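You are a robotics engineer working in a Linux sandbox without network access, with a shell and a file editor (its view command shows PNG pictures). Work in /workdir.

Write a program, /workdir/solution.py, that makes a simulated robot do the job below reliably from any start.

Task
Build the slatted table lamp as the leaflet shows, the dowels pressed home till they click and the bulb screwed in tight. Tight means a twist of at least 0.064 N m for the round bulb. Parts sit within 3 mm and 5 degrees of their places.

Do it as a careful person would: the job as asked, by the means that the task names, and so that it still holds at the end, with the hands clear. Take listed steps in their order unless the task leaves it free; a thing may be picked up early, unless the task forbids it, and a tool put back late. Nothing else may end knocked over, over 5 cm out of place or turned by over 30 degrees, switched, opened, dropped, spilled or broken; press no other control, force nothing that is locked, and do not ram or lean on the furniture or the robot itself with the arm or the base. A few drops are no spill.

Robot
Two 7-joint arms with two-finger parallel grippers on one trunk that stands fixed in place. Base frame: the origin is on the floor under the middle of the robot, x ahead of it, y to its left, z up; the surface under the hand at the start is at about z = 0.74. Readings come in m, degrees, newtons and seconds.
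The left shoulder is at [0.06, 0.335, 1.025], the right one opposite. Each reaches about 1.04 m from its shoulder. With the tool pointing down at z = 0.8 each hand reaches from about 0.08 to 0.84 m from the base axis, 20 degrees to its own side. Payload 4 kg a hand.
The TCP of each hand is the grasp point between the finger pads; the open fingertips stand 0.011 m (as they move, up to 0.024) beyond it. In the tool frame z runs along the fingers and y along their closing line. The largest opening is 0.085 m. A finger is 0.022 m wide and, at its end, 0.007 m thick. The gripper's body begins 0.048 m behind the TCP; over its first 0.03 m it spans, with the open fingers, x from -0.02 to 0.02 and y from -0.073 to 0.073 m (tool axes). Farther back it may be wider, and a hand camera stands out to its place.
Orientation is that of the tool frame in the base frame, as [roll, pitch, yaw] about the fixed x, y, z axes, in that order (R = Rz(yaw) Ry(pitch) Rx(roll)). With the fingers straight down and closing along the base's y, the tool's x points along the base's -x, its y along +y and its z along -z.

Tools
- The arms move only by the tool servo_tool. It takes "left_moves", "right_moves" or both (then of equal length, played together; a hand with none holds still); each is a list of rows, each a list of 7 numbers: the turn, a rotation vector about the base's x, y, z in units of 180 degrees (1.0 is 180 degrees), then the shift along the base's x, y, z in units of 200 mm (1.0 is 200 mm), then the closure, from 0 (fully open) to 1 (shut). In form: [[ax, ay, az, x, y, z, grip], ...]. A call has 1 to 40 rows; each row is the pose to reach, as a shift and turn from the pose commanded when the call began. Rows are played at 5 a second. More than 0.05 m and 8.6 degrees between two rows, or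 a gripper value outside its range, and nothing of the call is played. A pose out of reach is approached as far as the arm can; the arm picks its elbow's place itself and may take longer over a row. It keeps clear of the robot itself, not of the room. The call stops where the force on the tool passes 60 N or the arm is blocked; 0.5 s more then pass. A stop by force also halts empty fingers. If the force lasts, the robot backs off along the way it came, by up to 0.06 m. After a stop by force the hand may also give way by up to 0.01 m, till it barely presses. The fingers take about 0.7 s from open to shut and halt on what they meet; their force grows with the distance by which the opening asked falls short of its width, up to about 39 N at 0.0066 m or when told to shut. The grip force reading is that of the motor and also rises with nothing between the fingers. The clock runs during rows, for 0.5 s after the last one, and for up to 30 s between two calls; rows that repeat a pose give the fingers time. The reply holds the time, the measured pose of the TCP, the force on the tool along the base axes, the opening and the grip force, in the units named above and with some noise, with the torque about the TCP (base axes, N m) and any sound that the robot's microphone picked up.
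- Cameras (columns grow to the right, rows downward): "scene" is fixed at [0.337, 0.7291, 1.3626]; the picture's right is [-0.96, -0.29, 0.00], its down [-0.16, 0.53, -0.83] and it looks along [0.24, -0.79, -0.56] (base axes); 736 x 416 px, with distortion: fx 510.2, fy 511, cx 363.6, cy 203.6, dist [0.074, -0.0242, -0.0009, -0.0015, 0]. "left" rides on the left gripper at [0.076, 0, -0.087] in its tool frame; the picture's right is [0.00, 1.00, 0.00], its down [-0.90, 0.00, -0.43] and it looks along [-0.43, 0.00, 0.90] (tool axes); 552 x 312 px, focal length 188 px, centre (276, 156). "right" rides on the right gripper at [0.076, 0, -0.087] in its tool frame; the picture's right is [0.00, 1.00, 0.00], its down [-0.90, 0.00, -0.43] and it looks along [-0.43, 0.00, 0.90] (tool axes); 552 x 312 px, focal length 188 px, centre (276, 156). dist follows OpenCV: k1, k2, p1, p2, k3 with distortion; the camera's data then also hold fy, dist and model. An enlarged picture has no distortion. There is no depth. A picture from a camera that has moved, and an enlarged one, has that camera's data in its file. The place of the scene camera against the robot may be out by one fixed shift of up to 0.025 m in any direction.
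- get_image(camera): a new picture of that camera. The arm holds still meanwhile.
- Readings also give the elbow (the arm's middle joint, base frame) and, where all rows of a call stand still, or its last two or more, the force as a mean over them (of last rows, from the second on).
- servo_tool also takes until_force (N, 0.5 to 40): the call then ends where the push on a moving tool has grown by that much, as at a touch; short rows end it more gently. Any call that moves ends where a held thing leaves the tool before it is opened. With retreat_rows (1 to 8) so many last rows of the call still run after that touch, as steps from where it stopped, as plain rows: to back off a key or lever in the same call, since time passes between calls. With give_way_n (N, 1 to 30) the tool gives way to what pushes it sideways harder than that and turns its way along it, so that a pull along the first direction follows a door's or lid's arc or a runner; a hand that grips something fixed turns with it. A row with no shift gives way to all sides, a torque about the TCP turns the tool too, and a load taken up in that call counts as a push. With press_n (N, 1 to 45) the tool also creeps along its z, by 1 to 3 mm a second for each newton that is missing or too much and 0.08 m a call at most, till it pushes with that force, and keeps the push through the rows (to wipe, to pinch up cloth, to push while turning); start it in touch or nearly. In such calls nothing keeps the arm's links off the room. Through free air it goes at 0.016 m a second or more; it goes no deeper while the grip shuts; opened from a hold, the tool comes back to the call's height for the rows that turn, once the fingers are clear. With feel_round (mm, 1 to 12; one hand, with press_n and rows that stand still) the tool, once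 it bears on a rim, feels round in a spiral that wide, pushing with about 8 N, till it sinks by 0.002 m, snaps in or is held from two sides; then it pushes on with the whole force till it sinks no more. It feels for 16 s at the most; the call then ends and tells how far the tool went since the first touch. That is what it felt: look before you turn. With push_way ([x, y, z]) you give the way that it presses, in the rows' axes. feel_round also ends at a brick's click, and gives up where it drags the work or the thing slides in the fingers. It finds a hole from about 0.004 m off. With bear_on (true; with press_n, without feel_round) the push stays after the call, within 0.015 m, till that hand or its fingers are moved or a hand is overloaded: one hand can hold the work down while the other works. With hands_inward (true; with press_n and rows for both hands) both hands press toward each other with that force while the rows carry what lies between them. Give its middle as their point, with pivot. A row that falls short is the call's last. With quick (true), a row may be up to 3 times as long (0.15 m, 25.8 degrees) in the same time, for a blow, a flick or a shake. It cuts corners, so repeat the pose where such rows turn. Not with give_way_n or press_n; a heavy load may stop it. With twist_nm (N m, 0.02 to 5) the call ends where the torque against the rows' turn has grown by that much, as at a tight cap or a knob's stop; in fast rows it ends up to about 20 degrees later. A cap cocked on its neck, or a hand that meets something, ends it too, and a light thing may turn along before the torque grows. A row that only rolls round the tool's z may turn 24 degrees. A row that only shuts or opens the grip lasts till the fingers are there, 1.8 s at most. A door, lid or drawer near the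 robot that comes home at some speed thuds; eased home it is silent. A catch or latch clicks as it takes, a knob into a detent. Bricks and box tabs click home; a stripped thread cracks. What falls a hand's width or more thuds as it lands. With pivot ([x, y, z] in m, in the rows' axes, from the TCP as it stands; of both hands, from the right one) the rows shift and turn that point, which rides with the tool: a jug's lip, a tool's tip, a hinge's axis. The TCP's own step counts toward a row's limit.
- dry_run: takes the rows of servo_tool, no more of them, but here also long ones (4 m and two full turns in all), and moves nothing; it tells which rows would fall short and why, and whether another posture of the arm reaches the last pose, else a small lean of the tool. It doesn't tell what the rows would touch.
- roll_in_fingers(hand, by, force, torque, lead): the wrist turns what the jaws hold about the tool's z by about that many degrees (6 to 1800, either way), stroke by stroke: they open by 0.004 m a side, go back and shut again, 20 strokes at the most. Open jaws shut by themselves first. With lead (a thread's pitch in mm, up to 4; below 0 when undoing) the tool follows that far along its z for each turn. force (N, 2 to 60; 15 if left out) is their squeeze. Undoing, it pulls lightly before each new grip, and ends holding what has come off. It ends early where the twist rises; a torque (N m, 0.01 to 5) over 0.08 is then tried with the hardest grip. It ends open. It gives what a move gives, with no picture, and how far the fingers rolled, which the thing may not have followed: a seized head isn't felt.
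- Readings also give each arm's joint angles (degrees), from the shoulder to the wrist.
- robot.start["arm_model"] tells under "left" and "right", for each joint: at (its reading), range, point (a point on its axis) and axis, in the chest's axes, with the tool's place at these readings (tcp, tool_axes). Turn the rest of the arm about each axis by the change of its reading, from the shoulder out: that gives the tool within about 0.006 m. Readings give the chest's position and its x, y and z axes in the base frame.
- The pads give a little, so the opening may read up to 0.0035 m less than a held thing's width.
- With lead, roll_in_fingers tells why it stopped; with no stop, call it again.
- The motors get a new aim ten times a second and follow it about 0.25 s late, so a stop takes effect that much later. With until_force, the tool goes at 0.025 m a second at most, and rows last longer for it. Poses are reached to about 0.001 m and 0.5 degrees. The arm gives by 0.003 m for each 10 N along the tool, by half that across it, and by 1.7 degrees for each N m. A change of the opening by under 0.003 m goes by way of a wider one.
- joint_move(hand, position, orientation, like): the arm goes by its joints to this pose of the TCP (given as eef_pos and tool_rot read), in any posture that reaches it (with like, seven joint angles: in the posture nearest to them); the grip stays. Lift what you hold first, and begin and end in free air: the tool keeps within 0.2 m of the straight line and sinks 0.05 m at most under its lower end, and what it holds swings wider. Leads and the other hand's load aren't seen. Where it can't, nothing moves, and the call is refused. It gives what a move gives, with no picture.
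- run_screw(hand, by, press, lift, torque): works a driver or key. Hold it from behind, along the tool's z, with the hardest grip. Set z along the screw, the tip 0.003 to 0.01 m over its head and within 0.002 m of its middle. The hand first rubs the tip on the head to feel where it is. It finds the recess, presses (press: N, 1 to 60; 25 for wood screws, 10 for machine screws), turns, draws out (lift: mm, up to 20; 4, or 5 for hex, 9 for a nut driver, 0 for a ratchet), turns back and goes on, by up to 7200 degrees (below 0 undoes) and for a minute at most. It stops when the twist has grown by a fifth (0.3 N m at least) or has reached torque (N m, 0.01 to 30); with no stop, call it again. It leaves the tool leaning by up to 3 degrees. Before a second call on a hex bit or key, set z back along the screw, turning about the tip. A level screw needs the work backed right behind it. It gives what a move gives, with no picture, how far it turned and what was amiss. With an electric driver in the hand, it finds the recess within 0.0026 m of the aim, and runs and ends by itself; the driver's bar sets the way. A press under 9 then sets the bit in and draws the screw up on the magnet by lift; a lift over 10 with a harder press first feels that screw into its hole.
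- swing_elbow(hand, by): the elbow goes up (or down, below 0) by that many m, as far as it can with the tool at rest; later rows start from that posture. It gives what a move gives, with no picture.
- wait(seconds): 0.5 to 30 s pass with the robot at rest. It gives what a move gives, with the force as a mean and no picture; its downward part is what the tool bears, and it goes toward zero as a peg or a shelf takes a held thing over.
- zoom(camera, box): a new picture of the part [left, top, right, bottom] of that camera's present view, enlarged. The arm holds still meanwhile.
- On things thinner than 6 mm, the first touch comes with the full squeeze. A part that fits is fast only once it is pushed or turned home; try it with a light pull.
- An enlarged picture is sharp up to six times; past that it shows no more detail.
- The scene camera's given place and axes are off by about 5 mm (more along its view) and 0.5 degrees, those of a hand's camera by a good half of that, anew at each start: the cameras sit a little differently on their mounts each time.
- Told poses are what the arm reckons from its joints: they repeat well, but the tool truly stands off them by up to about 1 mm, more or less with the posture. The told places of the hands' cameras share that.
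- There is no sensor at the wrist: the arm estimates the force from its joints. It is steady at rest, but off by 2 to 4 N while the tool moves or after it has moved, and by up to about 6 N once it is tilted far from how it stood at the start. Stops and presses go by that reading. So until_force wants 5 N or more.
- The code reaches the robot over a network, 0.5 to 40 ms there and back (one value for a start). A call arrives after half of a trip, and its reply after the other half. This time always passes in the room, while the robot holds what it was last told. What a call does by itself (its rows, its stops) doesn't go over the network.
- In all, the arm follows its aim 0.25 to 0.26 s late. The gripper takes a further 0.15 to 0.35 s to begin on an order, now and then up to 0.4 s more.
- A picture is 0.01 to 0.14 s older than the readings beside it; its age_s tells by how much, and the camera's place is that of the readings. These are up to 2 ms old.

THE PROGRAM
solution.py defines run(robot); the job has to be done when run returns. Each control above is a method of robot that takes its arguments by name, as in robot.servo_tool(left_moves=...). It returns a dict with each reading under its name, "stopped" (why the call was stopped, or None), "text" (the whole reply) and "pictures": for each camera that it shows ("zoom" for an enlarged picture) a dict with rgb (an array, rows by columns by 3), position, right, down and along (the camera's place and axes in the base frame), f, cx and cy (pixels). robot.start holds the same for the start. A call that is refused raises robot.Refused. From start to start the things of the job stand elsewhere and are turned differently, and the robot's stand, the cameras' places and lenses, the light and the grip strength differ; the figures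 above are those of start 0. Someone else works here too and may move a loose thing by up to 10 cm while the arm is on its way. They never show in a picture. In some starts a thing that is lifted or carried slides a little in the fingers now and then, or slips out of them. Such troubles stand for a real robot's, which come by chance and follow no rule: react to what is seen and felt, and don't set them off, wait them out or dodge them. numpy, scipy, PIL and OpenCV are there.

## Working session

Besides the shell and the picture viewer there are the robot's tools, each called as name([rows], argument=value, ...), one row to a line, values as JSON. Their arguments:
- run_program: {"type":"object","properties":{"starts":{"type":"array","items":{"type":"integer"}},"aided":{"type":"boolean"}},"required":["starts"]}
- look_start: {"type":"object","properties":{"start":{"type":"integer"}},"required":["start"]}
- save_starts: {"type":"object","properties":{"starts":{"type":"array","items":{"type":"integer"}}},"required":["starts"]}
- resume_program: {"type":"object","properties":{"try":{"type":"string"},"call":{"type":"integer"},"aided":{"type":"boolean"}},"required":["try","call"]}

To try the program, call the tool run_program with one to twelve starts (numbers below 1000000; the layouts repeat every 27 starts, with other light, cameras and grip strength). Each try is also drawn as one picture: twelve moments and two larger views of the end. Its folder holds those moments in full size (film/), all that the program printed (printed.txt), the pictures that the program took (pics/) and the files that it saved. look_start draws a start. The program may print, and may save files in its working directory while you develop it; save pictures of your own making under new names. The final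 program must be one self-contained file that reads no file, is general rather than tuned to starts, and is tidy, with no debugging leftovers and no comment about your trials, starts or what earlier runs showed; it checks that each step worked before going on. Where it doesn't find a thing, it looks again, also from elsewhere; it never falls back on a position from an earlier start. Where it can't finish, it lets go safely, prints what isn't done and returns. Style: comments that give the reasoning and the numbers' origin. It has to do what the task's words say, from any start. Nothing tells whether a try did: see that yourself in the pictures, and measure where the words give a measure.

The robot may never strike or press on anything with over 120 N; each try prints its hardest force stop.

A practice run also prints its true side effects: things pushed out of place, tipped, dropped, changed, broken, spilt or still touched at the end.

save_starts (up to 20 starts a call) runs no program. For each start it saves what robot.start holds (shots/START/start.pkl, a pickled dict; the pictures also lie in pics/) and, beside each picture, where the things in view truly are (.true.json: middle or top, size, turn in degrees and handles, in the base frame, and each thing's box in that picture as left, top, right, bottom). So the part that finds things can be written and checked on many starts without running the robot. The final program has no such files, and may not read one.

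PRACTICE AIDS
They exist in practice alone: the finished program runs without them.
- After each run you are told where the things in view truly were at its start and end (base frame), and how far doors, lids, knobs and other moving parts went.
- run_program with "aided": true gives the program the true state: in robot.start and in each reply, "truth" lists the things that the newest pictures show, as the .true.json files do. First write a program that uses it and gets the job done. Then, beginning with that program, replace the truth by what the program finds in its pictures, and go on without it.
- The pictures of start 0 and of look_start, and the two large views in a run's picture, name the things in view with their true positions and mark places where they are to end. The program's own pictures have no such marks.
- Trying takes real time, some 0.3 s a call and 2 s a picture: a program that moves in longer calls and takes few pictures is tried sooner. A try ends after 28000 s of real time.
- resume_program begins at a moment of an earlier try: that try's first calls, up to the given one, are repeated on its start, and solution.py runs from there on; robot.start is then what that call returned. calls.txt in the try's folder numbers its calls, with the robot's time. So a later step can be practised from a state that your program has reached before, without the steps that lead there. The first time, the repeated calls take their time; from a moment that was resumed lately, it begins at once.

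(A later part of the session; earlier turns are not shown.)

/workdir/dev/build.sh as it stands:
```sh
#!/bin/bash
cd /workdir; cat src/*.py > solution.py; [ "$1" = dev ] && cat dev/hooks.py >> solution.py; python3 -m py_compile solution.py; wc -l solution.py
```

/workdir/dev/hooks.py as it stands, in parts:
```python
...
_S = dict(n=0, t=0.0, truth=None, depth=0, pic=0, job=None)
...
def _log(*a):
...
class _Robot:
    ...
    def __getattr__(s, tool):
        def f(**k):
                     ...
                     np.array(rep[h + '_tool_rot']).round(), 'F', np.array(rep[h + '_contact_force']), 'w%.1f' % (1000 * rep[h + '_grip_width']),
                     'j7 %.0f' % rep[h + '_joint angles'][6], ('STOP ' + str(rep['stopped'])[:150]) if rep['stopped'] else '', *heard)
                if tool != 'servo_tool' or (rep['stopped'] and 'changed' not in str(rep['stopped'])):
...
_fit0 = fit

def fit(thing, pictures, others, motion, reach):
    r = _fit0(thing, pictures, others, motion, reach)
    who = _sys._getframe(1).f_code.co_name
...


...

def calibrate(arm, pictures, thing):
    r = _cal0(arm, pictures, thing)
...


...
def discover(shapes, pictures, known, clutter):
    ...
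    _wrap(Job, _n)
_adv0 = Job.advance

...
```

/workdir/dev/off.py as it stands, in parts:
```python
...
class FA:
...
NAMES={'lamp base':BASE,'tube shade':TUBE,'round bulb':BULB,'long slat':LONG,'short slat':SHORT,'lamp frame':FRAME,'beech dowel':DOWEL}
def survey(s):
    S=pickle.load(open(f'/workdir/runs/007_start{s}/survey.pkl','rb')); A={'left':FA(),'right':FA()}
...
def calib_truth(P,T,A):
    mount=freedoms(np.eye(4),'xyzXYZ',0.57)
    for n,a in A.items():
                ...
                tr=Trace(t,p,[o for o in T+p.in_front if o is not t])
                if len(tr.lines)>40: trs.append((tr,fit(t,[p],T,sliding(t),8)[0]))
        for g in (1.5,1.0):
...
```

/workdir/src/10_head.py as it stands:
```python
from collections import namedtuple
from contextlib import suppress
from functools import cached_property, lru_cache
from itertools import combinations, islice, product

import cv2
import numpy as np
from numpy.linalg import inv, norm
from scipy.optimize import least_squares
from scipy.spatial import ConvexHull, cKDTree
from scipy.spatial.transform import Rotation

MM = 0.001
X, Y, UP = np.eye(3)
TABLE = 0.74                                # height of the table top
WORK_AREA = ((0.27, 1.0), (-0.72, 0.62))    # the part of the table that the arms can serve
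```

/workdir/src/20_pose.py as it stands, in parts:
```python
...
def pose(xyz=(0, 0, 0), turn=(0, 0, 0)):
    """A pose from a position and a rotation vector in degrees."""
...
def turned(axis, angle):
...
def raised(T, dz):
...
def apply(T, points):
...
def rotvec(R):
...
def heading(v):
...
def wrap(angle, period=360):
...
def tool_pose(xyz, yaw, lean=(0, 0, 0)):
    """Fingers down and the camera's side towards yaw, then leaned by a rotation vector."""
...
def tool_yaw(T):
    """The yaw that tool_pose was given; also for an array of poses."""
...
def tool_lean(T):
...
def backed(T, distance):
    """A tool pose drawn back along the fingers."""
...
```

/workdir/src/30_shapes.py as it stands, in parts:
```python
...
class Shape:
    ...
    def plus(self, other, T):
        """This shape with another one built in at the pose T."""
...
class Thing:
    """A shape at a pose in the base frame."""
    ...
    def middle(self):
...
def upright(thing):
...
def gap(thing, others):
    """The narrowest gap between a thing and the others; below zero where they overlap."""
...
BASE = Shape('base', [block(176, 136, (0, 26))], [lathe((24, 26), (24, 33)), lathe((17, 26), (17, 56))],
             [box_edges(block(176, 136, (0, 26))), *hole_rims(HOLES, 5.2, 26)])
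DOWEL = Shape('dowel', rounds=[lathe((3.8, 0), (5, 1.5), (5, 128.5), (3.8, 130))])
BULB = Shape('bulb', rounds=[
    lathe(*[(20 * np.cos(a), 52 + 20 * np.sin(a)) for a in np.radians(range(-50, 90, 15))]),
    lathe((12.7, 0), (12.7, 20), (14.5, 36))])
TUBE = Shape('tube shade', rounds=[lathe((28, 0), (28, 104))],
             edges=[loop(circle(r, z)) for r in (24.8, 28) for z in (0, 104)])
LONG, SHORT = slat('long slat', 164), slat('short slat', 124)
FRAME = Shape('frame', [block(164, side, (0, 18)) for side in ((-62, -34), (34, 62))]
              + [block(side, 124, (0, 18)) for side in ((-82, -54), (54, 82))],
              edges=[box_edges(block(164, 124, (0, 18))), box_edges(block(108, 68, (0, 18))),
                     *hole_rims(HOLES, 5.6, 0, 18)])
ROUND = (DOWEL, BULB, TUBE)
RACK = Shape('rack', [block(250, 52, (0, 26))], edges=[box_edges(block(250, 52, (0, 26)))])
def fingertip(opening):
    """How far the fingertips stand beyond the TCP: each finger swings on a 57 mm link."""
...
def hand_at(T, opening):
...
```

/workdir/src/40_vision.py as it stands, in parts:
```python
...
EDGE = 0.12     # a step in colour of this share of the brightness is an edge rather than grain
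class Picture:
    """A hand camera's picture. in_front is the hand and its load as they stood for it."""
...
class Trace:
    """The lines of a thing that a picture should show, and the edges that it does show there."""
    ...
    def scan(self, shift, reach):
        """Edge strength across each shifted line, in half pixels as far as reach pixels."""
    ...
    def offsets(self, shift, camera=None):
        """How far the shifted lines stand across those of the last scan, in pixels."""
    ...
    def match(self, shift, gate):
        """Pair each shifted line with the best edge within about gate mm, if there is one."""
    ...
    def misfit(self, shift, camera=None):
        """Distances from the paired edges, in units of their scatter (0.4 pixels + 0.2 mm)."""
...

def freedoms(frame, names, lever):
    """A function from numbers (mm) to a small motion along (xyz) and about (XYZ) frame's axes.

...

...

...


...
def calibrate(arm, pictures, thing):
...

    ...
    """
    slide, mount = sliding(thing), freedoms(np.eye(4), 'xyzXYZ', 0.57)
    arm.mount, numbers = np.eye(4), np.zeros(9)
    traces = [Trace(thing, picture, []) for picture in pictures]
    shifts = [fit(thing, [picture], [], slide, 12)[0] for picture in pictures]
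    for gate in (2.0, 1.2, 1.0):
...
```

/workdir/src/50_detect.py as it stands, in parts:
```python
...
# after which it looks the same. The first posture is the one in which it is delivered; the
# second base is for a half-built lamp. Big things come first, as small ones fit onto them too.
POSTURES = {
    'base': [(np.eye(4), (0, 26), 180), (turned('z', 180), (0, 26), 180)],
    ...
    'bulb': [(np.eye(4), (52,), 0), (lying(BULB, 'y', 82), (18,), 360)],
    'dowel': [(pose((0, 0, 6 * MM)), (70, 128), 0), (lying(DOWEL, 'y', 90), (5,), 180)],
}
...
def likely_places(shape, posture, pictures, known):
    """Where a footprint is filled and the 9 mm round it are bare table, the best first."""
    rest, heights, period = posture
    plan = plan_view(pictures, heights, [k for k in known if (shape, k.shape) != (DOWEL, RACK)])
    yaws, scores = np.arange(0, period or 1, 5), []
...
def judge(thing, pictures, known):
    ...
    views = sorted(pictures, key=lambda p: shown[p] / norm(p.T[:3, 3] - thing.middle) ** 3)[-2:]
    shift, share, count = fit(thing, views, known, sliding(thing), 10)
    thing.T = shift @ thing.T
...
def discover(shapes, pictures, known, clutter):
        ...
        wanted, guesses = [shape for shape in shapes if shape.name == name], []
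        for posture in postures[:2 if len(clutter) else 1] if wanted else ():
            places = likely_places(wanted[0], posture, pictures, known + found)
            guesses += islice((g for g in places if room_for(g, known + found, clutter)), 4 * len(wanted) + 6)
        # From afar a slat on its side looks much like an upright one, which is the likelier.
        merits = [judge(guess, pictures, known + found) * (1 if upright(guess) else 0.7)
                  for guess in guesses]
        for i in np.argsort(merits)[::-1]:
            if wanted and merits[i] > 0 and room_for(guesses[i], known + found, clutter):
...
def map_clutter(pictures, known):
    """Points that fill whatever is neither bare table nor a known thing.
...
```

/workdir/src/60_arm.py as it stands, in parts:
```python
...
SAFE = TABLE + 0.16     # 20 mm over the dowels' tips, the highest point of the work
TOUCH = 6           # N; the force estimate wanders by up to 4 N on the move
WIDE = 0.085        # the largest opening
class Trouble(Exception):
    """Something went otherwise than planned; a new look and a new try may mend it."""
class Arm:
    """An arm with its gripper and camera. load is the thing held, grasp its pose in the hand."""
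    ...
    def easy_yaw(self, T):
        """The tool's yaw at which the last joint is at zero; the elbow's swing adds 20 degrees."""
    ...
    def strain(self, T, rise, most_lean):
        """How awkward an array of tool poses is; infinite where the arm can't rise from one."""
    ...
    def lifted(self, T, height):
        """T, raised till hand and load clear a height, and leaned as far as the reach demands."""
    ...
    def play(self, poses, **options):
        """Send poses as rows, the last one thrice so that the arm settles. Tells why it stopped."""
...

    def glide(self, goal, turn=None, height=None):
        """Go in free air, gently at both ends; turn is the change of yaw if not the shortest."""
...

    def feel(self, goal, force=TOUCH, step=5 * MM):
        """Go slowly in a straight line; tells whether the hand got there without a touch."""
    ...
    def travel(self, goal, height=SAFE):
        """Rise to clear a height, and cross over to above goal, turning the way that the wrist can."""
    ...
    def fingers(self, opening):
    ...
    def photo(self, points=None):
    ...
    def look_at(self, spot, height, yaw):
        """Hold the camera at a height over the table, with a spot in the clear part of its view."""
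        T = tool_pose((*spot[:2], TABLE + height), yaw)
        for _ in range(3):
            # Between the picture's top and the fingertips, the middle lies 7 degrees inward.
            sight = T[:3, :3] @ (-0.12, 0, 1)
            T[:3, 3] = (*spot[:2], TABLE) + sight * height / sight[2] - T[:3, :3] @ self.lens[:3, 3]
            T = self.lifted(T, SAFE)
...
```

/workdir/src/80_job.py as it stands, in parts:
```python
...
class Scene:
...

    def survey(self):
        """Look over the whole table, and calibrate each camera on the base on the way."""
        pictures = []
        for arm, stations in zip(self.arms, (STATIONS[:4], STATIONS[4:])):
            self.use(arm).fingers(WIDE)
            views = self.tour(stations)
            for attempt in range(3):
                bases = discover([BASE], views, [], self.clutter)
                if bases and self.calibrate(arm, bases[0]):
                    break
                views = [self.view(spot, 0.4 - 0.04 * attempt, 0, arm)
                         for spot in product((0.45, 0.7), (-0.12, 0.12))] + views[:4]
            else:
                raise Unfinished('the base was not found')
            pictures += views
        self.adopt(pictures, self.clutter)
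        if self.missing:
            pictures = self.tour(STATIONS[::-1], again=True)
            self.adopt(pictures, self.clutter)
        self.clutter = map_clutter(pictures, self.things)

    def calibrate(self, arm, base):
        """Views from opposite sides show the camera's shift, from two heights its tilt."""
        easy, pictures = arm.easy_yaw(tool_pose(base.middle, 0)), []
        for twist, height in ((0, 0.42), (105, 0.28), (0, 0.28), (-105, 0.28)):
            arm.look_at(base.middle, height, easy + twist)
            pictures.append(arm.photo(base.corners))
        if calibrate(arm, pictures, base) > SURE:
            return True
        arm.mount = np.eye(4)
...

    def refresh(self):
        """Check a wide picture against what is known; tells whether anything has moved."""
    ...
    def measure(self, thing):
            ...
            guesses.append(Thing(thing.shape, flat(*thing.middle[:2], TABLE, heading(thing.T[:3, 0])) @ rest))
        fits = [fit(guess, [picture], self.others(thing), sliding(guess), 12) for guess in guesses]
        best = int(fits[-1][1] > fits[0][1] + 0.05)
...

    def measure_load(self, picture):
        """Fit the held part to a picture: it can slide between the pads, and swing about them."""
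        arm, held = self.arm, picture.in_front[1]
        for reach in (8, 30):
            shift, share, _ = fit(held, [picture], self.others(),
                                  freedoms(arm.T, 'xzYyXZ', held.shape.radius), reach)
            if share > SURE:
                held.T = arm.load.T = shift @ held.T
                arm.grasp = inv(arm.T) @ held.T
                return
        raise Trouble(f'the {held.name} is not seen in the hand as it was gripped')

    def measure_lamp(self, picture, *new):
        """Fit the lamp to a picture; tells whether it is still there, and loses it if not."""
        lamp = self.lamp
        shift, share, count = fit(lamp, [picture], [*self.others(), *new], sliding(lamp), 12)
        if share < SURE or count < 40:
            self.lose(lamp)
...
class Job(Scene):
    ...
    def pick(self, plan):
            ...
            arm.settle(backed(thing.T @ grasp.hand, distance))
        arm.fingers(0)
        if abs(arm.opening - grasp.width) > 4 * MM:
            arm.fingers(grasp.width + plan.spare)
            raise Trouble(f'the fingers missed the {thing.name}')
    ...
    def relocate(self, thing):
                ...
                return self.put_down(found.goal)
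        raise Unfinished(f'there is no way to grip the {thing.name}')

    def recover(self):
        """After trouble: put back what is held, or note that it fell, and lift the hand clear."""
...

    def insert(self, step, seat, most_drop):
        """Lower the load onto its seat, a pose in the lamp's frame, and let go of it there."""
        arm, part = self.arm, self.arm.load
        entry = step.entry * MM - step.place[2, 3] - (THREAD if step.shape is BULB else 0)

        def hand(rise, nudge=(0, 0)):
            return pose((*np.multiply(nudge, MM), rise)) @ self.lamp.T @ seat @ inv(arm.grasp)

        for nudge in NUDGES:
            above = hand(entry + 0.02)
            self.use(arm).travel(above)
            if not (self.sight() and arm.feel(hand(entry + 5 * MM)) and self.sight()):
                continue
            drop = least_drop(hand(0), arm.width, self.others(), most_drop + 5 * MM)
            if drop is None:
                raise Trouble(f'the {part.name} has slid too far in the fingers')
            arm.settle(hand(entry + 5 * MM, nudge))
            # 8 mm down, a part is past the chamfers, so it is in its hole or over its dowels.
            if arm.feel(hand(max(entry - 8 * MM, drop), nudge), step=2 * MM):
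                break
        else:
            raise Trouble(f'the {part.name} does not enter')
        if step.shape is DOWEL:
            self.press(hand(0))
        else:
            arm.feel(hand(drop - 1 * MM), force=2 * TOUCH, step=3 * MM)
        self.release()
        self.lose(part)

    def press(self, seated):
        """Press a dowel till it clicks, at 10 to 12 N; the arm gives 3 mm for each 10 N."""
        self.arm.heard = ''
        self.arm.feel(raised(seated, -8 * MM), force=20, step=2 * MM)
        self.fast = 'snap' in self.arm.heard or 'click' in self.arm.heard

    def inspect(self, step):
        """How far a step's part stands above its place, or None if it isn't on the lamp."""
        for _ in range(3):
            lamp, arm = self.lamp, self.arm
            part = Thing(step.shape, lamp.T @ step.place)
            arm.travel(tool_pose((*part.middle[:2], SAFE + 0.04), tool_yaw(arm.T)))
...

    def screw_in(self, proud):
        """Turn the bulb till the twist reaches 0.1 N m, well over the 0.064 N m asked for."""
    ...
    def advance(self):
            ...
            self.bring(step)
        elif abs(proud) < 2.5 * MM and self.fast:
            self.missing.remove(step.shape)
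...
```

View /tmp/m.png

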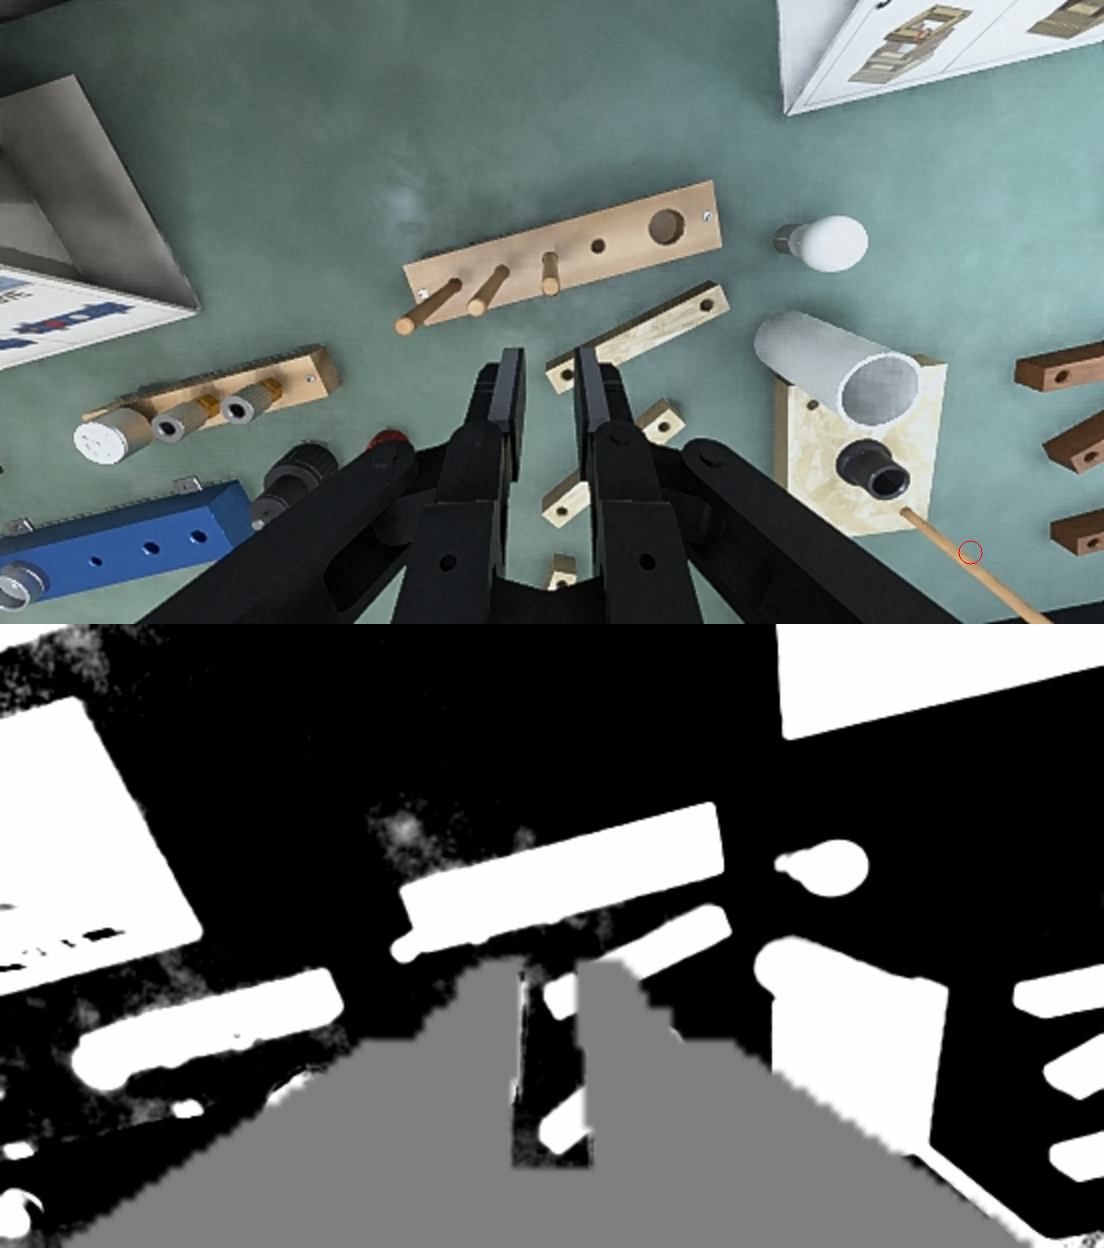

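```bash
cd /workdir && sed -n '/^ 276 /,/^ 303 /p' runs/009_start0/log.txt | cut -c1-170; python3 dev/mont.py /tmp/m.png 2 0.6 runs/009_start0/f029*inspect* runs/009_start0/f0151_measure_lamp*
```

```text
 276  504.8    FIT measure_load dowel share 1.00 n 43 moved [-0.4  1.  -0.4] [0.9 0.3 0. ] err [ 0.8 -3.   5.9] tilt 1.1/0
 276  504.8    FIT measure_lamp base share 0.80 n 221 moved [ 0.3 -0.4  0. ] [0.  0.  0.1] err [-0.4 -0.3  0. ] yaw -0.1 tilt 0.0/0
 277  510.9    . l28u6 [441.3 -14.3 889.4] [180. -11. -66.] F [-0.7 -2.5 -1.2] w9.9 j7 15 
 278  510.9    FIT measure_load dowel share 0.98 n 42 moved [ 0.2 -0.7  2.1] [0.2 0.2 0.1] err [ 0.3 -2.8  8. ] tilt 0.3/1
 278  510.9    FIT measure_lamp base share 0.89 n 203 moved [-0.3  0.4  0. ] [ 0.   0.  -0.1] err [-0.7  0.1  0. ] yaw -0.1 tilt 0.0/0
 279  512.3    . l4 [441.4 -13.6 888.8] [180. -12. -66.] F [-1.5 -2.8  2.1] w9.9 j7 16 
 280  513.6    . l4 [441.6 -13.5 888.6] [180. -12. -67.] F [-2.7 -2.5  1.7] w9.9 j7 17 
 281  514.9    . l10u6 [441.6 -13.5 887.8] [180. -12. -66.] F [-1.8 -2.  -1.4] w9.9 j7 16 STOP stopped in row 4 (left hand): the force on the tool changed by as much as w
 282  517.0    . l8 [ 442.6  -12.5 1017.1] [-180.  -11.  -67.] F [ 0.2 -1.3  0.3] w9.9 j7 19 
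 283  518.2    . l4 [ 442.   -13.7 1016. ] [180. -12. -66.] F [-0.5 -2.1 -1.2] w9.9 j7 19 
 284  519.6    . l4 [ 440.5  -13.1 1016.4] [180. -12. -66.] F [ 0.  -2.   0.6] w9.9 j7 19 
 285  520.9    . l4 [ 440.5  -13.2 1016.3] [-180.  -11.  -67.] F [-0.8 -1.8  0.9] w9.9 j7 19 
 286  520.9    FIT measure_load dowel share 1.00 n 42 moved [-0.8  3.1 -7.9] [-1.5 -0.5  0.1] err [-1.   0.4  0. ] tilt 1.4/1
 286  520.9    FIT measure_lamp base share 0.78 n 221 moved [ 0.3 -0.5  0. ] [0. 0. 0.] err [-0.4 -0.3  0. ] yaw -0.1 tilt 0.0/0
 287  526.9    . l27u6 [442.  -17.4 895.3] [-180.  -10.  -66.] F [ 0.3 -0.8 -1. ] w9.9 j7 15 
 288  526.9    FIT measure_load dowel share 0.98 n 41 moved [ 0.6 -1.8  4.6] [0.8 0.3 0.1] err [-0.4 -1.5  4.6] tilt 0.6/0
 288  526.9    FIT measure_lamp base share 0.91 n 206 moved [-0.3  0.6  0. ] [ 0.  0. -0.] err [-0.7  0.3  0. ] yaw -0.1 tilt 0.0/0
 289  528.2    . l4 [439.8 -14.9 890.6] [-180.  -11.  -66.] F [-0.6 -0.3  0.7] w9.9 j7 15 
 290  529.5    . l4 [439.8 -14.9 890.5] [-180.  -11.  -66.] F [-0.7 -0.3  0.9] w9.9 j7 15 
 291  531.8    . l9u6 [440.  -15.6 880.1] [180. -11. -66.] F [ 0.5 -1.5  5.1] w9.9 j7 15 
 291  531.8    > press [441.2 -14.8 869.7]y-67
 292  534.8     . l12u20 [441.6 -17.  873.8] [180. -11. -67.] F [-1.7 -1.5  2. ] w9.9 j7 15 STOP stopped in row 12 (left hand): the force on the tool changed by as much a
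 292  534.8    > release
 293  536.3     . l3 [441.6 -17.1 873.7] [180. -11. -67.] F [-1.  -1.  -0.7] w16.4 j7 15 
 294  537.8     . l5 [438.2  -9.1 922.8] [180. -11. -67.] F [-0.2 -0.7 -1.1] w16.4 j7 17 
 294  537.8    > lose dowel[443. -22. 819.]
 294  537.8  > inspect dowel
 295  539.1   . l4 [438.3  -9.  926.4] [180. -11. -67.] F [ 0.3 -2.   0. ] w16.4 j7 17 
 296  540.8   . l6 [442.5 -18.8 940.2] [-180.   -0.  -67.] F [ 0.9  0.9 -0.6] w16.4 j7 13 
 297  542.1   . l4 [443.4 -20.1 939.5] [180.   0. -67.] F [-1.1 -0.1  0.1] w16.4 j7 14 
 298  542.1   FIT measure_lamp base share 0.89 n 217 moved [0.2 0.2 0. ] [ 0.  0. -0.] err [-0.4  0.4  0. ] yaw -0.2 tilt 0.0/0
 298  542.1   FIT inspect dowel share 0.52 n 56 moved [ 0.  -0.   0.6] [ 0.  0. -0.] err [0.1 0.7 0.6] tilt 0.0/1
 298  542.1  > bring dowel
 298  542.1   > pick left dowel at [770.2 249.4 811. ] grip [ -1.1   2.  123.9] lean 10/10 yaw -60/-66 spare 14
 299  546.5    . l19 [760.5 266.8 968.8] [180. -10. -60.] F [-0.7  0.2 -0.4] w16.4 j7 54 
 300  547.8    . l4 [760.  266.3 968.5] [-180.  -10.  -60.] F [-0.4 -0.3  0.4] w16.4 j7 53 
 301  547.8    DISC 1 wanted 1 pics 0.2s:
 302  549.6    . l3 [760.  266.3 968.5] [-180.  -10.  -60.] F [-0.5 -0.8  0.2] w23.7 j7 53 
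 303  549.6    FIT measure dowel share 1.00 n 55 moved [-0.7  0.   0. ] [0. 0. 0.] err [-0.5 -0.6 -0. ] tilt 0.0/0
```

View /tmp/m.png

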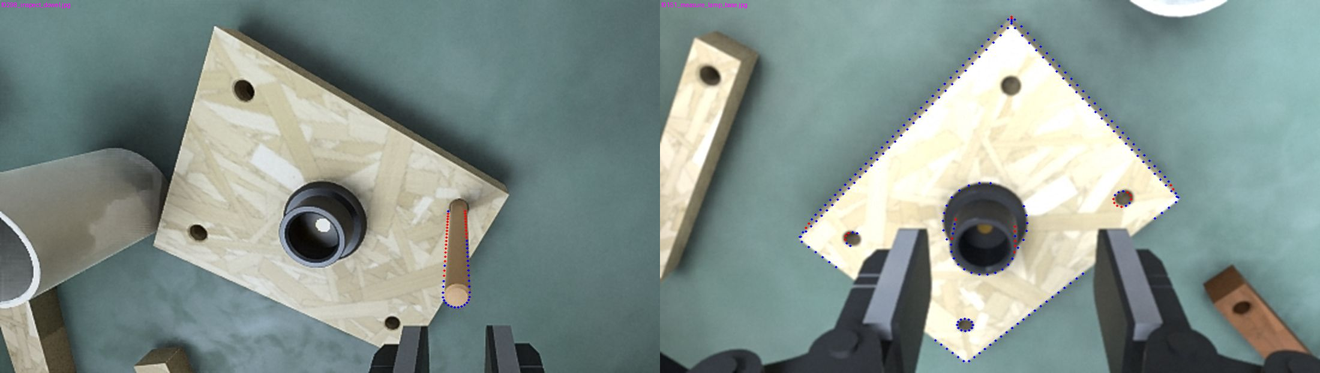

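```bash
cd /workdir && grep -n 'heard' runs/009_start0/log.txt | cut -c1-100,230-400; grep -c . runs/009_start0/log.txt; grep -n 'snap' runs/005*/printed.txt runs/004*/printed.txt | cut -c1-260 | head -5; grep -n 'TEXT' runs/009_start0/log.txt | cut -c1-500 | head -3
```

```text
316: 292  534.8     . l12u20 [441.6 -17.  873.8] [180. -11. -67.] F [-1.7 -1.5  2. ] w9.9 j7 15 STOPine, as far along as t heard: snap
924
runs/005_start13/printed.txt:22:t 45.9 left [0.4876, -0.0138, 0.8714] [179.9, -15.4, 0.0] F [-3.9, 3.3, 16.8] T [0.14, -0.07, 0.08] w 0.0099 39.9 None ['heard: snap']
runs/005_start13/printed.txt:33:t 70.0 left [0.4495, 0.0687, 0.8719] [-179.6, -15.1, 0.0] F [-1.4, 2.1, 2.5] T [-0.17, -0.05, -0.14] w 0.0099 39.9 stopped in row 11 (left hand): the force on the tool changed by as much as was asked; the commanded pose now lies
runs/005_start13/printed.txt:44:t 94.2 left [0.3702, -0.0696, 0.8715] [179.9, -15.0, 0.1] F [-1.1, -0.7, 0.7] T [0.0, -0.09, -0.03] w 0.0099 39.4 stopped in row 11 (left hand): the force on the tool changed by as much as was asked; the commanded pose now lies 
runs/005_start13/printed.txt:55:t 118.9 left [0.3322, 0.0129, 0.872] [-179.9, -15.3, 0.2] F [-0.4, 2.8, 2.2] T [-0.31, -0.11, -0.06] w 0.0099 39.8 stopped in row 11 (left hand): the force on the tool changed by as much as was asked; the commanded pose now lies
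runs/004_start13/printed.txt:20:t 39.2 left [0.5008, -0.1105, 0.873] [-179.8, -15.3, 0.0] F [-1.9, 0.6, 7.3] T [-0.03, -0.4, -0.1] w 0.0099 40.2 J [38.6, 47.0, -23.4, 74.0, 35.5, 57.2, -72.4] None ["left joints allow a turn about the tool's z of: [260.0, -160.
```

```bash
cd /workdir
python3 - <<'E'
import re
def sub(f,a,b):
    s=open(f).read(); assert s.count(a)==1,(f,a,s.count(a)); open(f,'w').write(s.replace(a,b))
V='src/40_vision.py'
s=open(V).read()
i,j=s.index('def freedoms('),s.index('def calibrate(')
s=s[:i]+'''def freedoms(frame, lever, **reach):
    """A function from numbers (mm) to a small motion along (xyz) and about (XYZ) frame's axes.

    The keywords name the freedoms and say how many mm each may be out. A turn is counted by
    the way that it moves a point lever metres from the frame's origin.
    """
    columns, back = ['xyzXYZ'.index(name) for name in reach], inv(frame)

    def motion(numbers):
        twist = np.zeros(6)
        twist[columns] = MM * np.asarray(numbers)
        return frame @ pose(twist[:3], np.degrees(twist[3:] / lever)) @ back

    motion.reach = np.array(list(reach.values()), float)
    return motion


def sliding(thing, reach=12):
    """What a thing on the table can do. Turning a round one about its axis changes nothing."""
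    turn = {} if thing.shape in ROUND and upright(thing) else {'Z': reach}
    return freedoms(pose(thing.middle), thing.shape.radius, x=reach, y=reach, **turn)


def fit(thing, pictures, others, motion):
    """Find the motion that lays a thing's lines on the edges seen.

    Returns the motion, the share of the lines that then lie on an edge, and their number.
    """
    traces = [Trace(thing, picture, others) for picture in pictures]
    traces = [trace for trace in traces if len(trace.lines) > 3]
    numbers, reach = 0 * motion.reach, motion.reach
    if not traces:
        return np.eye(4), 0.0, 0
    # Parallel edges lie a few mm apart, so a whole grid of the wider freedoms is tried first.
    while reach.max() > 1.5:
        step = np.where(reach > 1.5, reach / 7, 0)
        grid = np.array(list(product(*[s * np.arange(-7, 8) if s else [0] for s in step])))
        votes = -norm((numbers + grid) / motion.reach, axis=1)
        for trace in traces:
            steps, strength = trace.scan(motion(numbers), 1.8 * reach.max() * trace.mm.max())
            slack = 1 + 2 * round(step.max() * trace.mm.mean())
            strength = cv2.dilate(np.float32(strength ** 2 / (strength ** 2 + EDGE ** 2)), np.ones((1, slack)))
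            rates = np.array([trace.offsets(motion(numbers + one)) for one in np.eye(len(numbers))])
            cells = np.clip(2 * (grid @ rates - steps[0]) + 0.5, 0, len(steps) - 1).astype(int)
            votes += strength[np.arange(len(strength)), cells].sum(1)
        numbers, reach = numbers + grid[votes.argmax()], 1.5 * step
    # Then each line is drawn to its edge; what the picture leaves open stays as it is.
    for gate in (1.5, 0.8):
        start = numbers
        for trace in traces:
            trace.match(motion(start), gate)
        numbers = start + least_squares(lambda more: np.concatenate(
            [more, (start + more) / motion.reach, *[t.misfit(motion(start + more)) for t in traces]]),
            0 * start, loss='cauchy', max_nfev=8).x
    for trace in traces:
        trace.match(motion(numbers), 0.8)
    found = np.concatenate([trace.found for trace in traces])
    return motion(numbers), found.mean(), len(found)


'''+s[j:]
open(V,'w').write(s)
sub(V,"freedoms(np.eye(4), 'xyzXYZ', 0.57)","freedoms(np.eye(4), 0.57, **dict.fromkeys('xyzXYZ', 3))")
sub(V,"[], slide, 12)[0]","[], slide)[0]")
D='src/50_detect.py'
sub(D,"sliding(thing), 10)","sliding(thing, 10))")
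sub(D,"[k for k in known if (shape, k.shape) != (DOWEL, RACK)])","known)")
sub(D,"""    rest, heights, period = posture
    plan""","""    rest, heights, period = posture
    plan""")
sub(D,"(pose((0, 0, 6 * MM)), (70, 128), 0)","(pose((0, 0, 6 * MM)), None, 0)")
sub(D,"""# second base is for a half-built lamp. Big things come first, as small ones fit onto them too.""",
"""# second base is for a half-built lamp. Big things come first, as small ones fit onto them too.
# A standing dowel has too small a footprint; it is looked for along the rack.""")
sub(D,"""        for posture in postures[:2 if len(clutter) else 1] if wanted else ():
            places = likely_places(wanted[0], posture, pictures, known + found)
""","""        for posture in postures[:2 if len(clutter) else 1] if wanted else ():
            if posture[1] is None:
                guesses += [Thing(DOWEL, rack.T @ pose(x * X) @ posture[0]) for rack in known + found
                            if rack.shape is RACK for x in np.arange(-0.105, 0.11, 0.015)]
                continue
            places = likely_places(wanted[0], posture, pictures, known + found)
""")
A='src/60_arm.py'
s=open(A).read()
i,j=s.index('    def glide('),s.index('    def feel(')
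s=s[:i]+'''    def off(self, goal):
        """How far the hand is off a pose: its shift, and its turn over the 0.1 m of a load."""
        return norm((self.T - goal)[:3, 3]) + 0.1 * np.radians(norm(rotvec(self.T @ inv(goal))))

    def glide(self, goal, turn=None, height=None):
        """Go in free air, gently at both ends; turn is the change of yaw if not the shortest."""
        if self.off(goal) < 4 * MM and abs(turn or 0) < 180:
            return
        start = self.T
        way, lean = (goal - start)[:3, 3], tool_lean(goal) - tool_lean(start)
        turn = wrap(tool_yaw(goal) - tool_yaw(start)) if turn is None else turn
        # The middle rows are 1.5 times the mean, and must keep under 0.05 m and 8.6 degrees.
        effort = max(norm(way) / 0.042, (abs(turn) + norm(lean)) / 7.5)
        steps = np.linspace(0, 1, int(1.5 * effort) + 3)[1:]
        poses = [tool_pose(start[:3, 3] + s * way, tool_yaw(start) + s * turn, tool_lean(start) + s * lean)
                 for s in steps * steps * (3 - 2 * steps)]
        if self.play(poses if height is None else [self.lifted(T, height) for T in poses]):
            raise Trouble(f'the {self.name} arm was stopped on its way')

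    def settle(self, goal):
        """Glide to a pose, take out the millimetre that the arm leaves, and check that it is there."""
        self.glide(goal)
        for _ in range(3):
            if 0.9 * MM < self.off(goal) < 9 * MM:
                self.play([goal])
        if self.off(goal) > 4 * MM:
            raise Trouble(f'the {self.name} arm fell short of a pose')

'''+s[j:]
open(A,'w').write(s)
sub(A,'''        """Hold the camera at a height over the table, with a spot in the clear part of its view."""
        T = tool_pose((*spot[:2], TABLE + height), yaw)
''','''        """Hold the camera at a height over the table, with a spot in the clear part of its view.

        Far spots are seen from the front, which spares the reach and shows the dowels apart.
        """
        T = tool_pose((*spot[:2], TABLE + height), yaw, -Y * np.interp(spot[0], (0.55, 0.78), (0, 20)))
''')
sub('src/10_head.py','import combinations','import chain, combinations')
J='src/80_job.py'
s=open(J).read()
i,j=s.index('    def survey('),s.index('    def refresh(')
s=s[:i]+'''    def survey(self):
        """Look over the whole table, and calibrate each camera on the way."""
        pictures = []
        for arm, stations in zip(self.arms, (STATIONS[:4], STATIONS[4:])):
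            self.use(arm).fingers(WIDE)
            pictures += self.tour(stations)
            self.calibrate(arm, pictures)
        self.adopt(pictures, self.clutter)
        if self.missing:
            pictures = self.tour(STATIONS[::-1], again=True)
            self.adopt(pictures, self.clutter)
        self.clutter = map_clutter(pictures, self.things)

    def calibrate(self, arm, pictures):
        """Views of the base from opposite sides show the camera's shift, from two heights its tilt."""
        further = (self.view(spot, height, 0, arm) for height in (0.4, 0.32)
                   for spot in product((0.45, 0.7), (-0.12, 0.12)))
        for picture in chain(pictures[::-1], further):
            for base in discover([BASE], [picture], [], self.clutter):
                easy, views = arm.easy_yaw(tool_pose(base.middle, 0)), []
                for twist, height in ((0, 0.42), (105, 0.28), (0, 0.28), (-105, 0.28)):
                    arm.look_at(base.middle, height, easy + twist)
                    views.append(arm.photo(base.corners))
                if calibrate(arm, views, base) > SURE:
                    return
                arm.mount = np.eye(4)
        raise Unfinished('the base was not found')

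'''+s[j:]
i,j=s.index('    def measure_load('),s.index('    def measure_lamp(')
s=s[:i]+'''    def measure_load(self, picture):
        """Fit the held part to a picture: it can slide between the pads, and swing about them.

        A dowel is too thin to show its distance, so it is taken to slide along itself only.
        """
        arm, held = self.arm, picture.in_front[1]
        pads = tool_pose(apply(arm.T, UP * (fingertip(arm.width) - PAD)), tool_yaw(arm.T))
        for reach in (8, 30):
            shift, share, _ = fit(held, [picture], self.others(), freedoms(
                pads, held.shape.radius, x=0.3 if held.shape is DOWEL else reach, z=reach, Y=reach, y=1, X=1, Z=1))
            if share > SURE:
                held.T = arm.load.T = shift @ held.T
                arm.grasp = inv(arm.T) @ held.T
                return
        raise Trouble(f'the {held.name} is not seen in the hand as it was gripped')

'''+s[j:]
i,j=s.index('    def insert('),s.index('    def screw_in(')
s=s[:i]+'''    def insert(self, step, seat, most_drop):
        """Lower the load onto its seat, a pose in the lamp's frame, and let go of it there."""
        arm, part = self.arm, self.arm.load
        entry = step.entry * MM - step.place[2, 3] - (THREAD if step.shape is BULB else 0)

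        def hand(rise, nudge=(0, 0)):
            return pose((*np.multiply(nudge, MM), rise)) @ self.lamp.T @ seat @ inv(arm.grasp)

        for nudge in NUDGES:
            above = hand(entry + 0.02)
            if self.use(arm).off(above) > 0.03:
                arm.travel(above)
                if not self.sight():
                    continue
            if not (arm.feel(hand(entry + 5 * MM)) and self.sight()):
                arm.feel(raised(arm.T, 0.02))
                continue
            drop = least_drop(hand(0), arm.width, self.others(), most_drop + 5 * MM)
            if drop is None:
                raise Trouble(f'the {part.name} has slid too far in the fingers')
            arm.settle(hand(entry + 5 * MM, nudge))
            # 5 mm down, a part is past the chamfers, so it is in its hole or over its dowels.
            arm.heard = ''
            arm.feel(hand(max(entry - 9 * MM, drop), nudge), force=2 * TOUCH, step=2 * MM)
            if (arm.T - hand(entry))[2, 3] < -5 * MM:
                break
            arm.glide(raised(arm.T, 8 * MM))
        else:
            raise Trouble(f'the {part.name} does not enter')
        down = raised(arm.T, (hand(drop) - arm.T)[2, 3])
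        if step.shape is DOWEL:
            self.press(down)
        else:
            arm.feel(raised(down, -1 * MM), force=2 * TOUCH, step=3 * MM)
        self.release()
        self.lose(part)

    def press(self, seated):
        """Press a dowel till it clicks, at 10 to 12 N; the arm gives 3 mm for each 10 N."""
        self.arm.feel(raised(seated, -8 * MM), force=20, step=2 * MM)
        self.fast = 'snap' in self.arm.heard or 'click' in self.arm.heard

    def inspect(self, step):
        """How far a step's part stands above its place, or None if it isn't on the lamp."""
        for _ in range(3):
            lamp, arm = self.lamp, self.arm
            part = Thing(step.shape, lamp.T @ step.place)
            arm.travel(tool_pose((*part.middle[:2], SAFE + 0.04), tool_yaw(arm.T)))
            picture = arm.photo(np.vstack([lamp.corners, part.corners]))
            if self.measure_lamp(picture, part):
                # The parts have about 1 mm of play, and the tube 3 mm.
                part.T = lamp.T @ step.place
                shift, share, count = fit(part, [picture], self.others(), freedoms(
                    part.T, part.shape.radius, z=20, x=1.5, y=1.5, X=1.5, Y=1.5, Z=1.5))
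                return (apply(shift, part.middle) - part.middle)[2] if share > SURE and count > 15 else None
        raise Trouble('the lamp is not seen well')

'''+s[j:]
open(J,'w').write(s)
sub(J,"sliding(guess), 12)","sliding(guess))")
sub(J,"sliding(lamp), 12)","sliding(lamp))")
sub(J,"""        raise Unfinished(f'there is no way to grip the {thing.name}')

""","""        return self.shove(thing)

    def shove(self, thing):
        \"\"\"Push a part that leaves the fingers no room, with the shut hand, to where it does.\"\"\"
        others = self.others(thing)
        length = heading(thing.T[:3, 2 if thing.shape in ROUND else 0])
        for way, turn, twist, lean, arm in product(
                (0.04, 0.07, 0.1, 0.13), (0, 180, 90, 270), (90, -90), (0, 15), self.arms):
            # The finger's back, 13 mm thick, starts 6 mm from the part and 5 mm over the table.
            along = turned('z', length + turn)[:3, 0]
            tip = thing.middle - along * (np.ptp(thing.corners @ along) / 2 + 19 * MM)
            hand = backed(tool_pose((*tip[:2], TABLE + 5 * MM), length + turn + twist, -lean * Y), fingertip(0))
            shifts = [pose(along * s) for s in np.linspace(0, way + 6 * MM, 8)]
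            swept = [Thing(t.shape, shift @ t.T) for t in (hand_at(hand, 0), thing) for shift in shifts]
            if (arm.strain(np.array(shifts) @ hand, 0.03, 58).max() < np.inf
                    and all(min(gap(t, others), t.distance(self.clutter)) > 2 * MM for t in swept[:8] + swept[9:])
                    and plan(self.arms, swept[-1], [swept[-1].T], others, self.clutter, SPARES[0])):
                before = thing.T
                self.use(arm).travel(backed(hand, 0.06))
                arm.fingers(0)
                self.measure(thing)
                hand = thing.T @ inv(before) @ hand
                if not (arm.feel(hand) and arm.feel(shifts[-1] @ hand, force=2 * TOUCH)):
                    raise Trouble(f'the {thing.name} could not be pushed')
                thing.T = pose(along * way) @ thing.T
                arm.glide(pose(-6 * MM * along) @ arm.T)
                return arm.glide(backed(arm.T, 0.05))
        raise Unfinished(f'there is no way to grip the {thing.name}')

""")
sub(J,"""        arm.fingers(0)
        arm.feel(raised(hand, proud + 3 * MM))""","""        arm.fingers(0)
        arm.heard = ''
        arm.feel(raised(hand, proud + 3 * MM))""")
sub(J,"elif abs(proud) < 2.5 * MM and self.fast:","elif self.fast and (abs(proud) < 2.5 * MM or step.shape is DOWEL):")
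H='dev/hooks.py'
sub(H,"def fit(thing, pictures, others, motion, reach):\n    r = _fit0(thing, pictures, others, motion, reach)","def fit(thing, pictures, others, motion):\n    r = _fit0(thing, pictures, others, motion)")
sub(H,"('STOP ' + str(rep['stopped'])[:150]) if rep['stopped'] else '', *heard)","('STOP ' + (str(rep['stopped'])[8:15] if 'changed' in rep['stopped'] else rep['stopped'][:150])) if rep['stopped'] else '', *heard)")
sub(H,"_adv0 = Job.advance","""_photo0, _play0, _init0 = Arm.photo, Arm.play, Job.__init__


def _init(self, robot):
    _init0(self, robot)
    _S['job'] = self


def _photo(self, points=None):
    p, j = _photo0(self, points), _S['job']
    _pk.dump(dict(png=cv2.imencode('.png', np.uint8(p.rgb))[1], told=p.told, f=p.f, centre=p.centre, arm=self.name, T=self.T, opening=self.opening, mount=self.mount,
                  load=self.load and (self.load.name, self.load.T), width=self.width, things=[(t.name, t.T) for t in j.others()], done=j.done, truth=_S['truth'],
                  missing=[s.name for s in j.missing], who=_sys._getframe(1).f_code.co_name), open(f"p{_S['n']:04d}.pkl", 'wb'))
    return p


def _play(self, poses, **k):
    r = _play0(self, poses, **k)
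    if not r and self.off(poses[-1]) > 0.0025:
        _log('   off', (self.T - poses[-1])[:3, 3] * 1000, rotvec(self.T @ inv(poses[-1])))
    return r


Arm.photo, Arm.play, Job.__init__ = _photo, _play, _init
_adv0 = Job.advance""")
sub('dev/off.py',"freedoms(np.eye(4),'xyzXYZ',0.57)","freedoms(np.eye(4),0.57,**dict.fromkeys('xyzXYZ',3))")
sub('dev/off.py',"sliding(t),8)","sliding(t,8))")
E
cat >> dev/off.py <<'E'
SH={s.name:s for s in (BASE,RACK,FRAME,TUBE,BULB,DOWEL,LONG,SHORT)}
def lampshape(done):
    s=BASE
    for st in STEPS[:done]: s=s.plus(st.shape,st.place)
    return s
def loadpic(f):
    d=pickle.load(open(f,'rb')); a=FA(); a.mount=d['mount']; t=d['told']
    data=dict(rgb=cv2.imdecode(d['png'],1),f=d['f'],cx=d['centre'][0],cy=d['centre'][1],position=t[:3,3],right=t[:3,0],down=t[:3,1],along=t[:3,2])
    p=Picture(data,a,[hand_at(d['T'],d['opening'])]+([Thing(SH[d['load'][0]],d['load'][1])] if d['load'] else []))
    p.d=d; p.things=[Thing(lampshape(d['done']) if n=='base' else SH[n],T) for n,T in d['things']]
    return p
E
cat > dev/lg.sh <<'E'
#!/bin/bash
# log without the plain moves:  lg.sh RUNDIR [from] [to] [width]
awk -v a=${2:-0} -v b=${3:-99999} '$1+0>=a && $1+0<=b' $1/log.txt | grep -v '^ *[0-9]* *[0-9.]* *\. [lr][0-9]* .* j7 [-0-9]* *$' | sed -e 's/  */ /g' -e 's/\[ /[/g' -e 's/ \]/]/g' | cut -c1-${4:-170}
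E
sed -i "s/    def inspect(s,step): return 0/    def inspect(s,step): return 0\n    def use(s,arm):\n        class A:\n            def __getattr__(a,n): return lambda *x,**k: True\n        for n in ('travel','fingers','feel','glide'): setattr(arm,n,lambda *x,**k: True)\n        s.log.append('SHOVE'); return arm\n    def measure(s,t): pass/" /tmp/p.py; python3 /tmp/p.py 37; python3 /tmp/a.py; bash dev/build.sh dev
```

```text
37 14 [0.44 0.04] MOVE:rsh0/0 MOVE:lba10/10T ldo10/10 ldo10/10 ldo10/10 ldo10/10 rbu0/0 ltu0/0 llo0/0d38 llo0/0d38 rsh0/0d35 rsh0/0d35 llo0/0d18 SHOVE MOVE:llo57/55T llo0/0d18 rsh0/0 rsh0/0 rfr0/0
27 17 16 5.6 bad [] extra [] again []
28 17 16 5.3 bad [] extra [] again []
29 17 16 5.6 bad [] extra [] again []
30 17 16 5.2 bad [] extra [] again []
31 17 16 5.1 bad [] extra [] again []
32 17 16 4.9 bad [] extra [] again []
33 17 16 5.0 bad [] extra [] again []
34 17 16 5.3 bad [] extra [] again []
35 17 16 5.1 bad [] extra [] again []
36 17 16 5.3 bad [] extra [] again []
37 17 16 5.4 bad [] extra [] again []
38 17 16 5.4 bad [] extra [] again []
1629 solution.py
```

```bash
cd /workdir && sed -i 's/others, self.clutter, SPARES\[0\])):/others, self.clutter, SPARES[0], lean=22)):/' src/80_job.py && python3 /tmp/p.py 37 && bash dev/build.sh dev
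```

```text
37 12 [0.44 0.04] MOVE:rsh0/0 MOVE:lba10/10T ldo10/10 ldo10/10 ldo10/10 ldo10/10 rbu0/0 ltu0/0 llo0/0d38 llo0/0d38 rsh0/0d35 rsh0/0d35 llo0/0d18 SHOVE MOVE:llo57/55T llo0/0d18 rsh0/0 rsh0/0 rfr0/0
1629 solution.py
```

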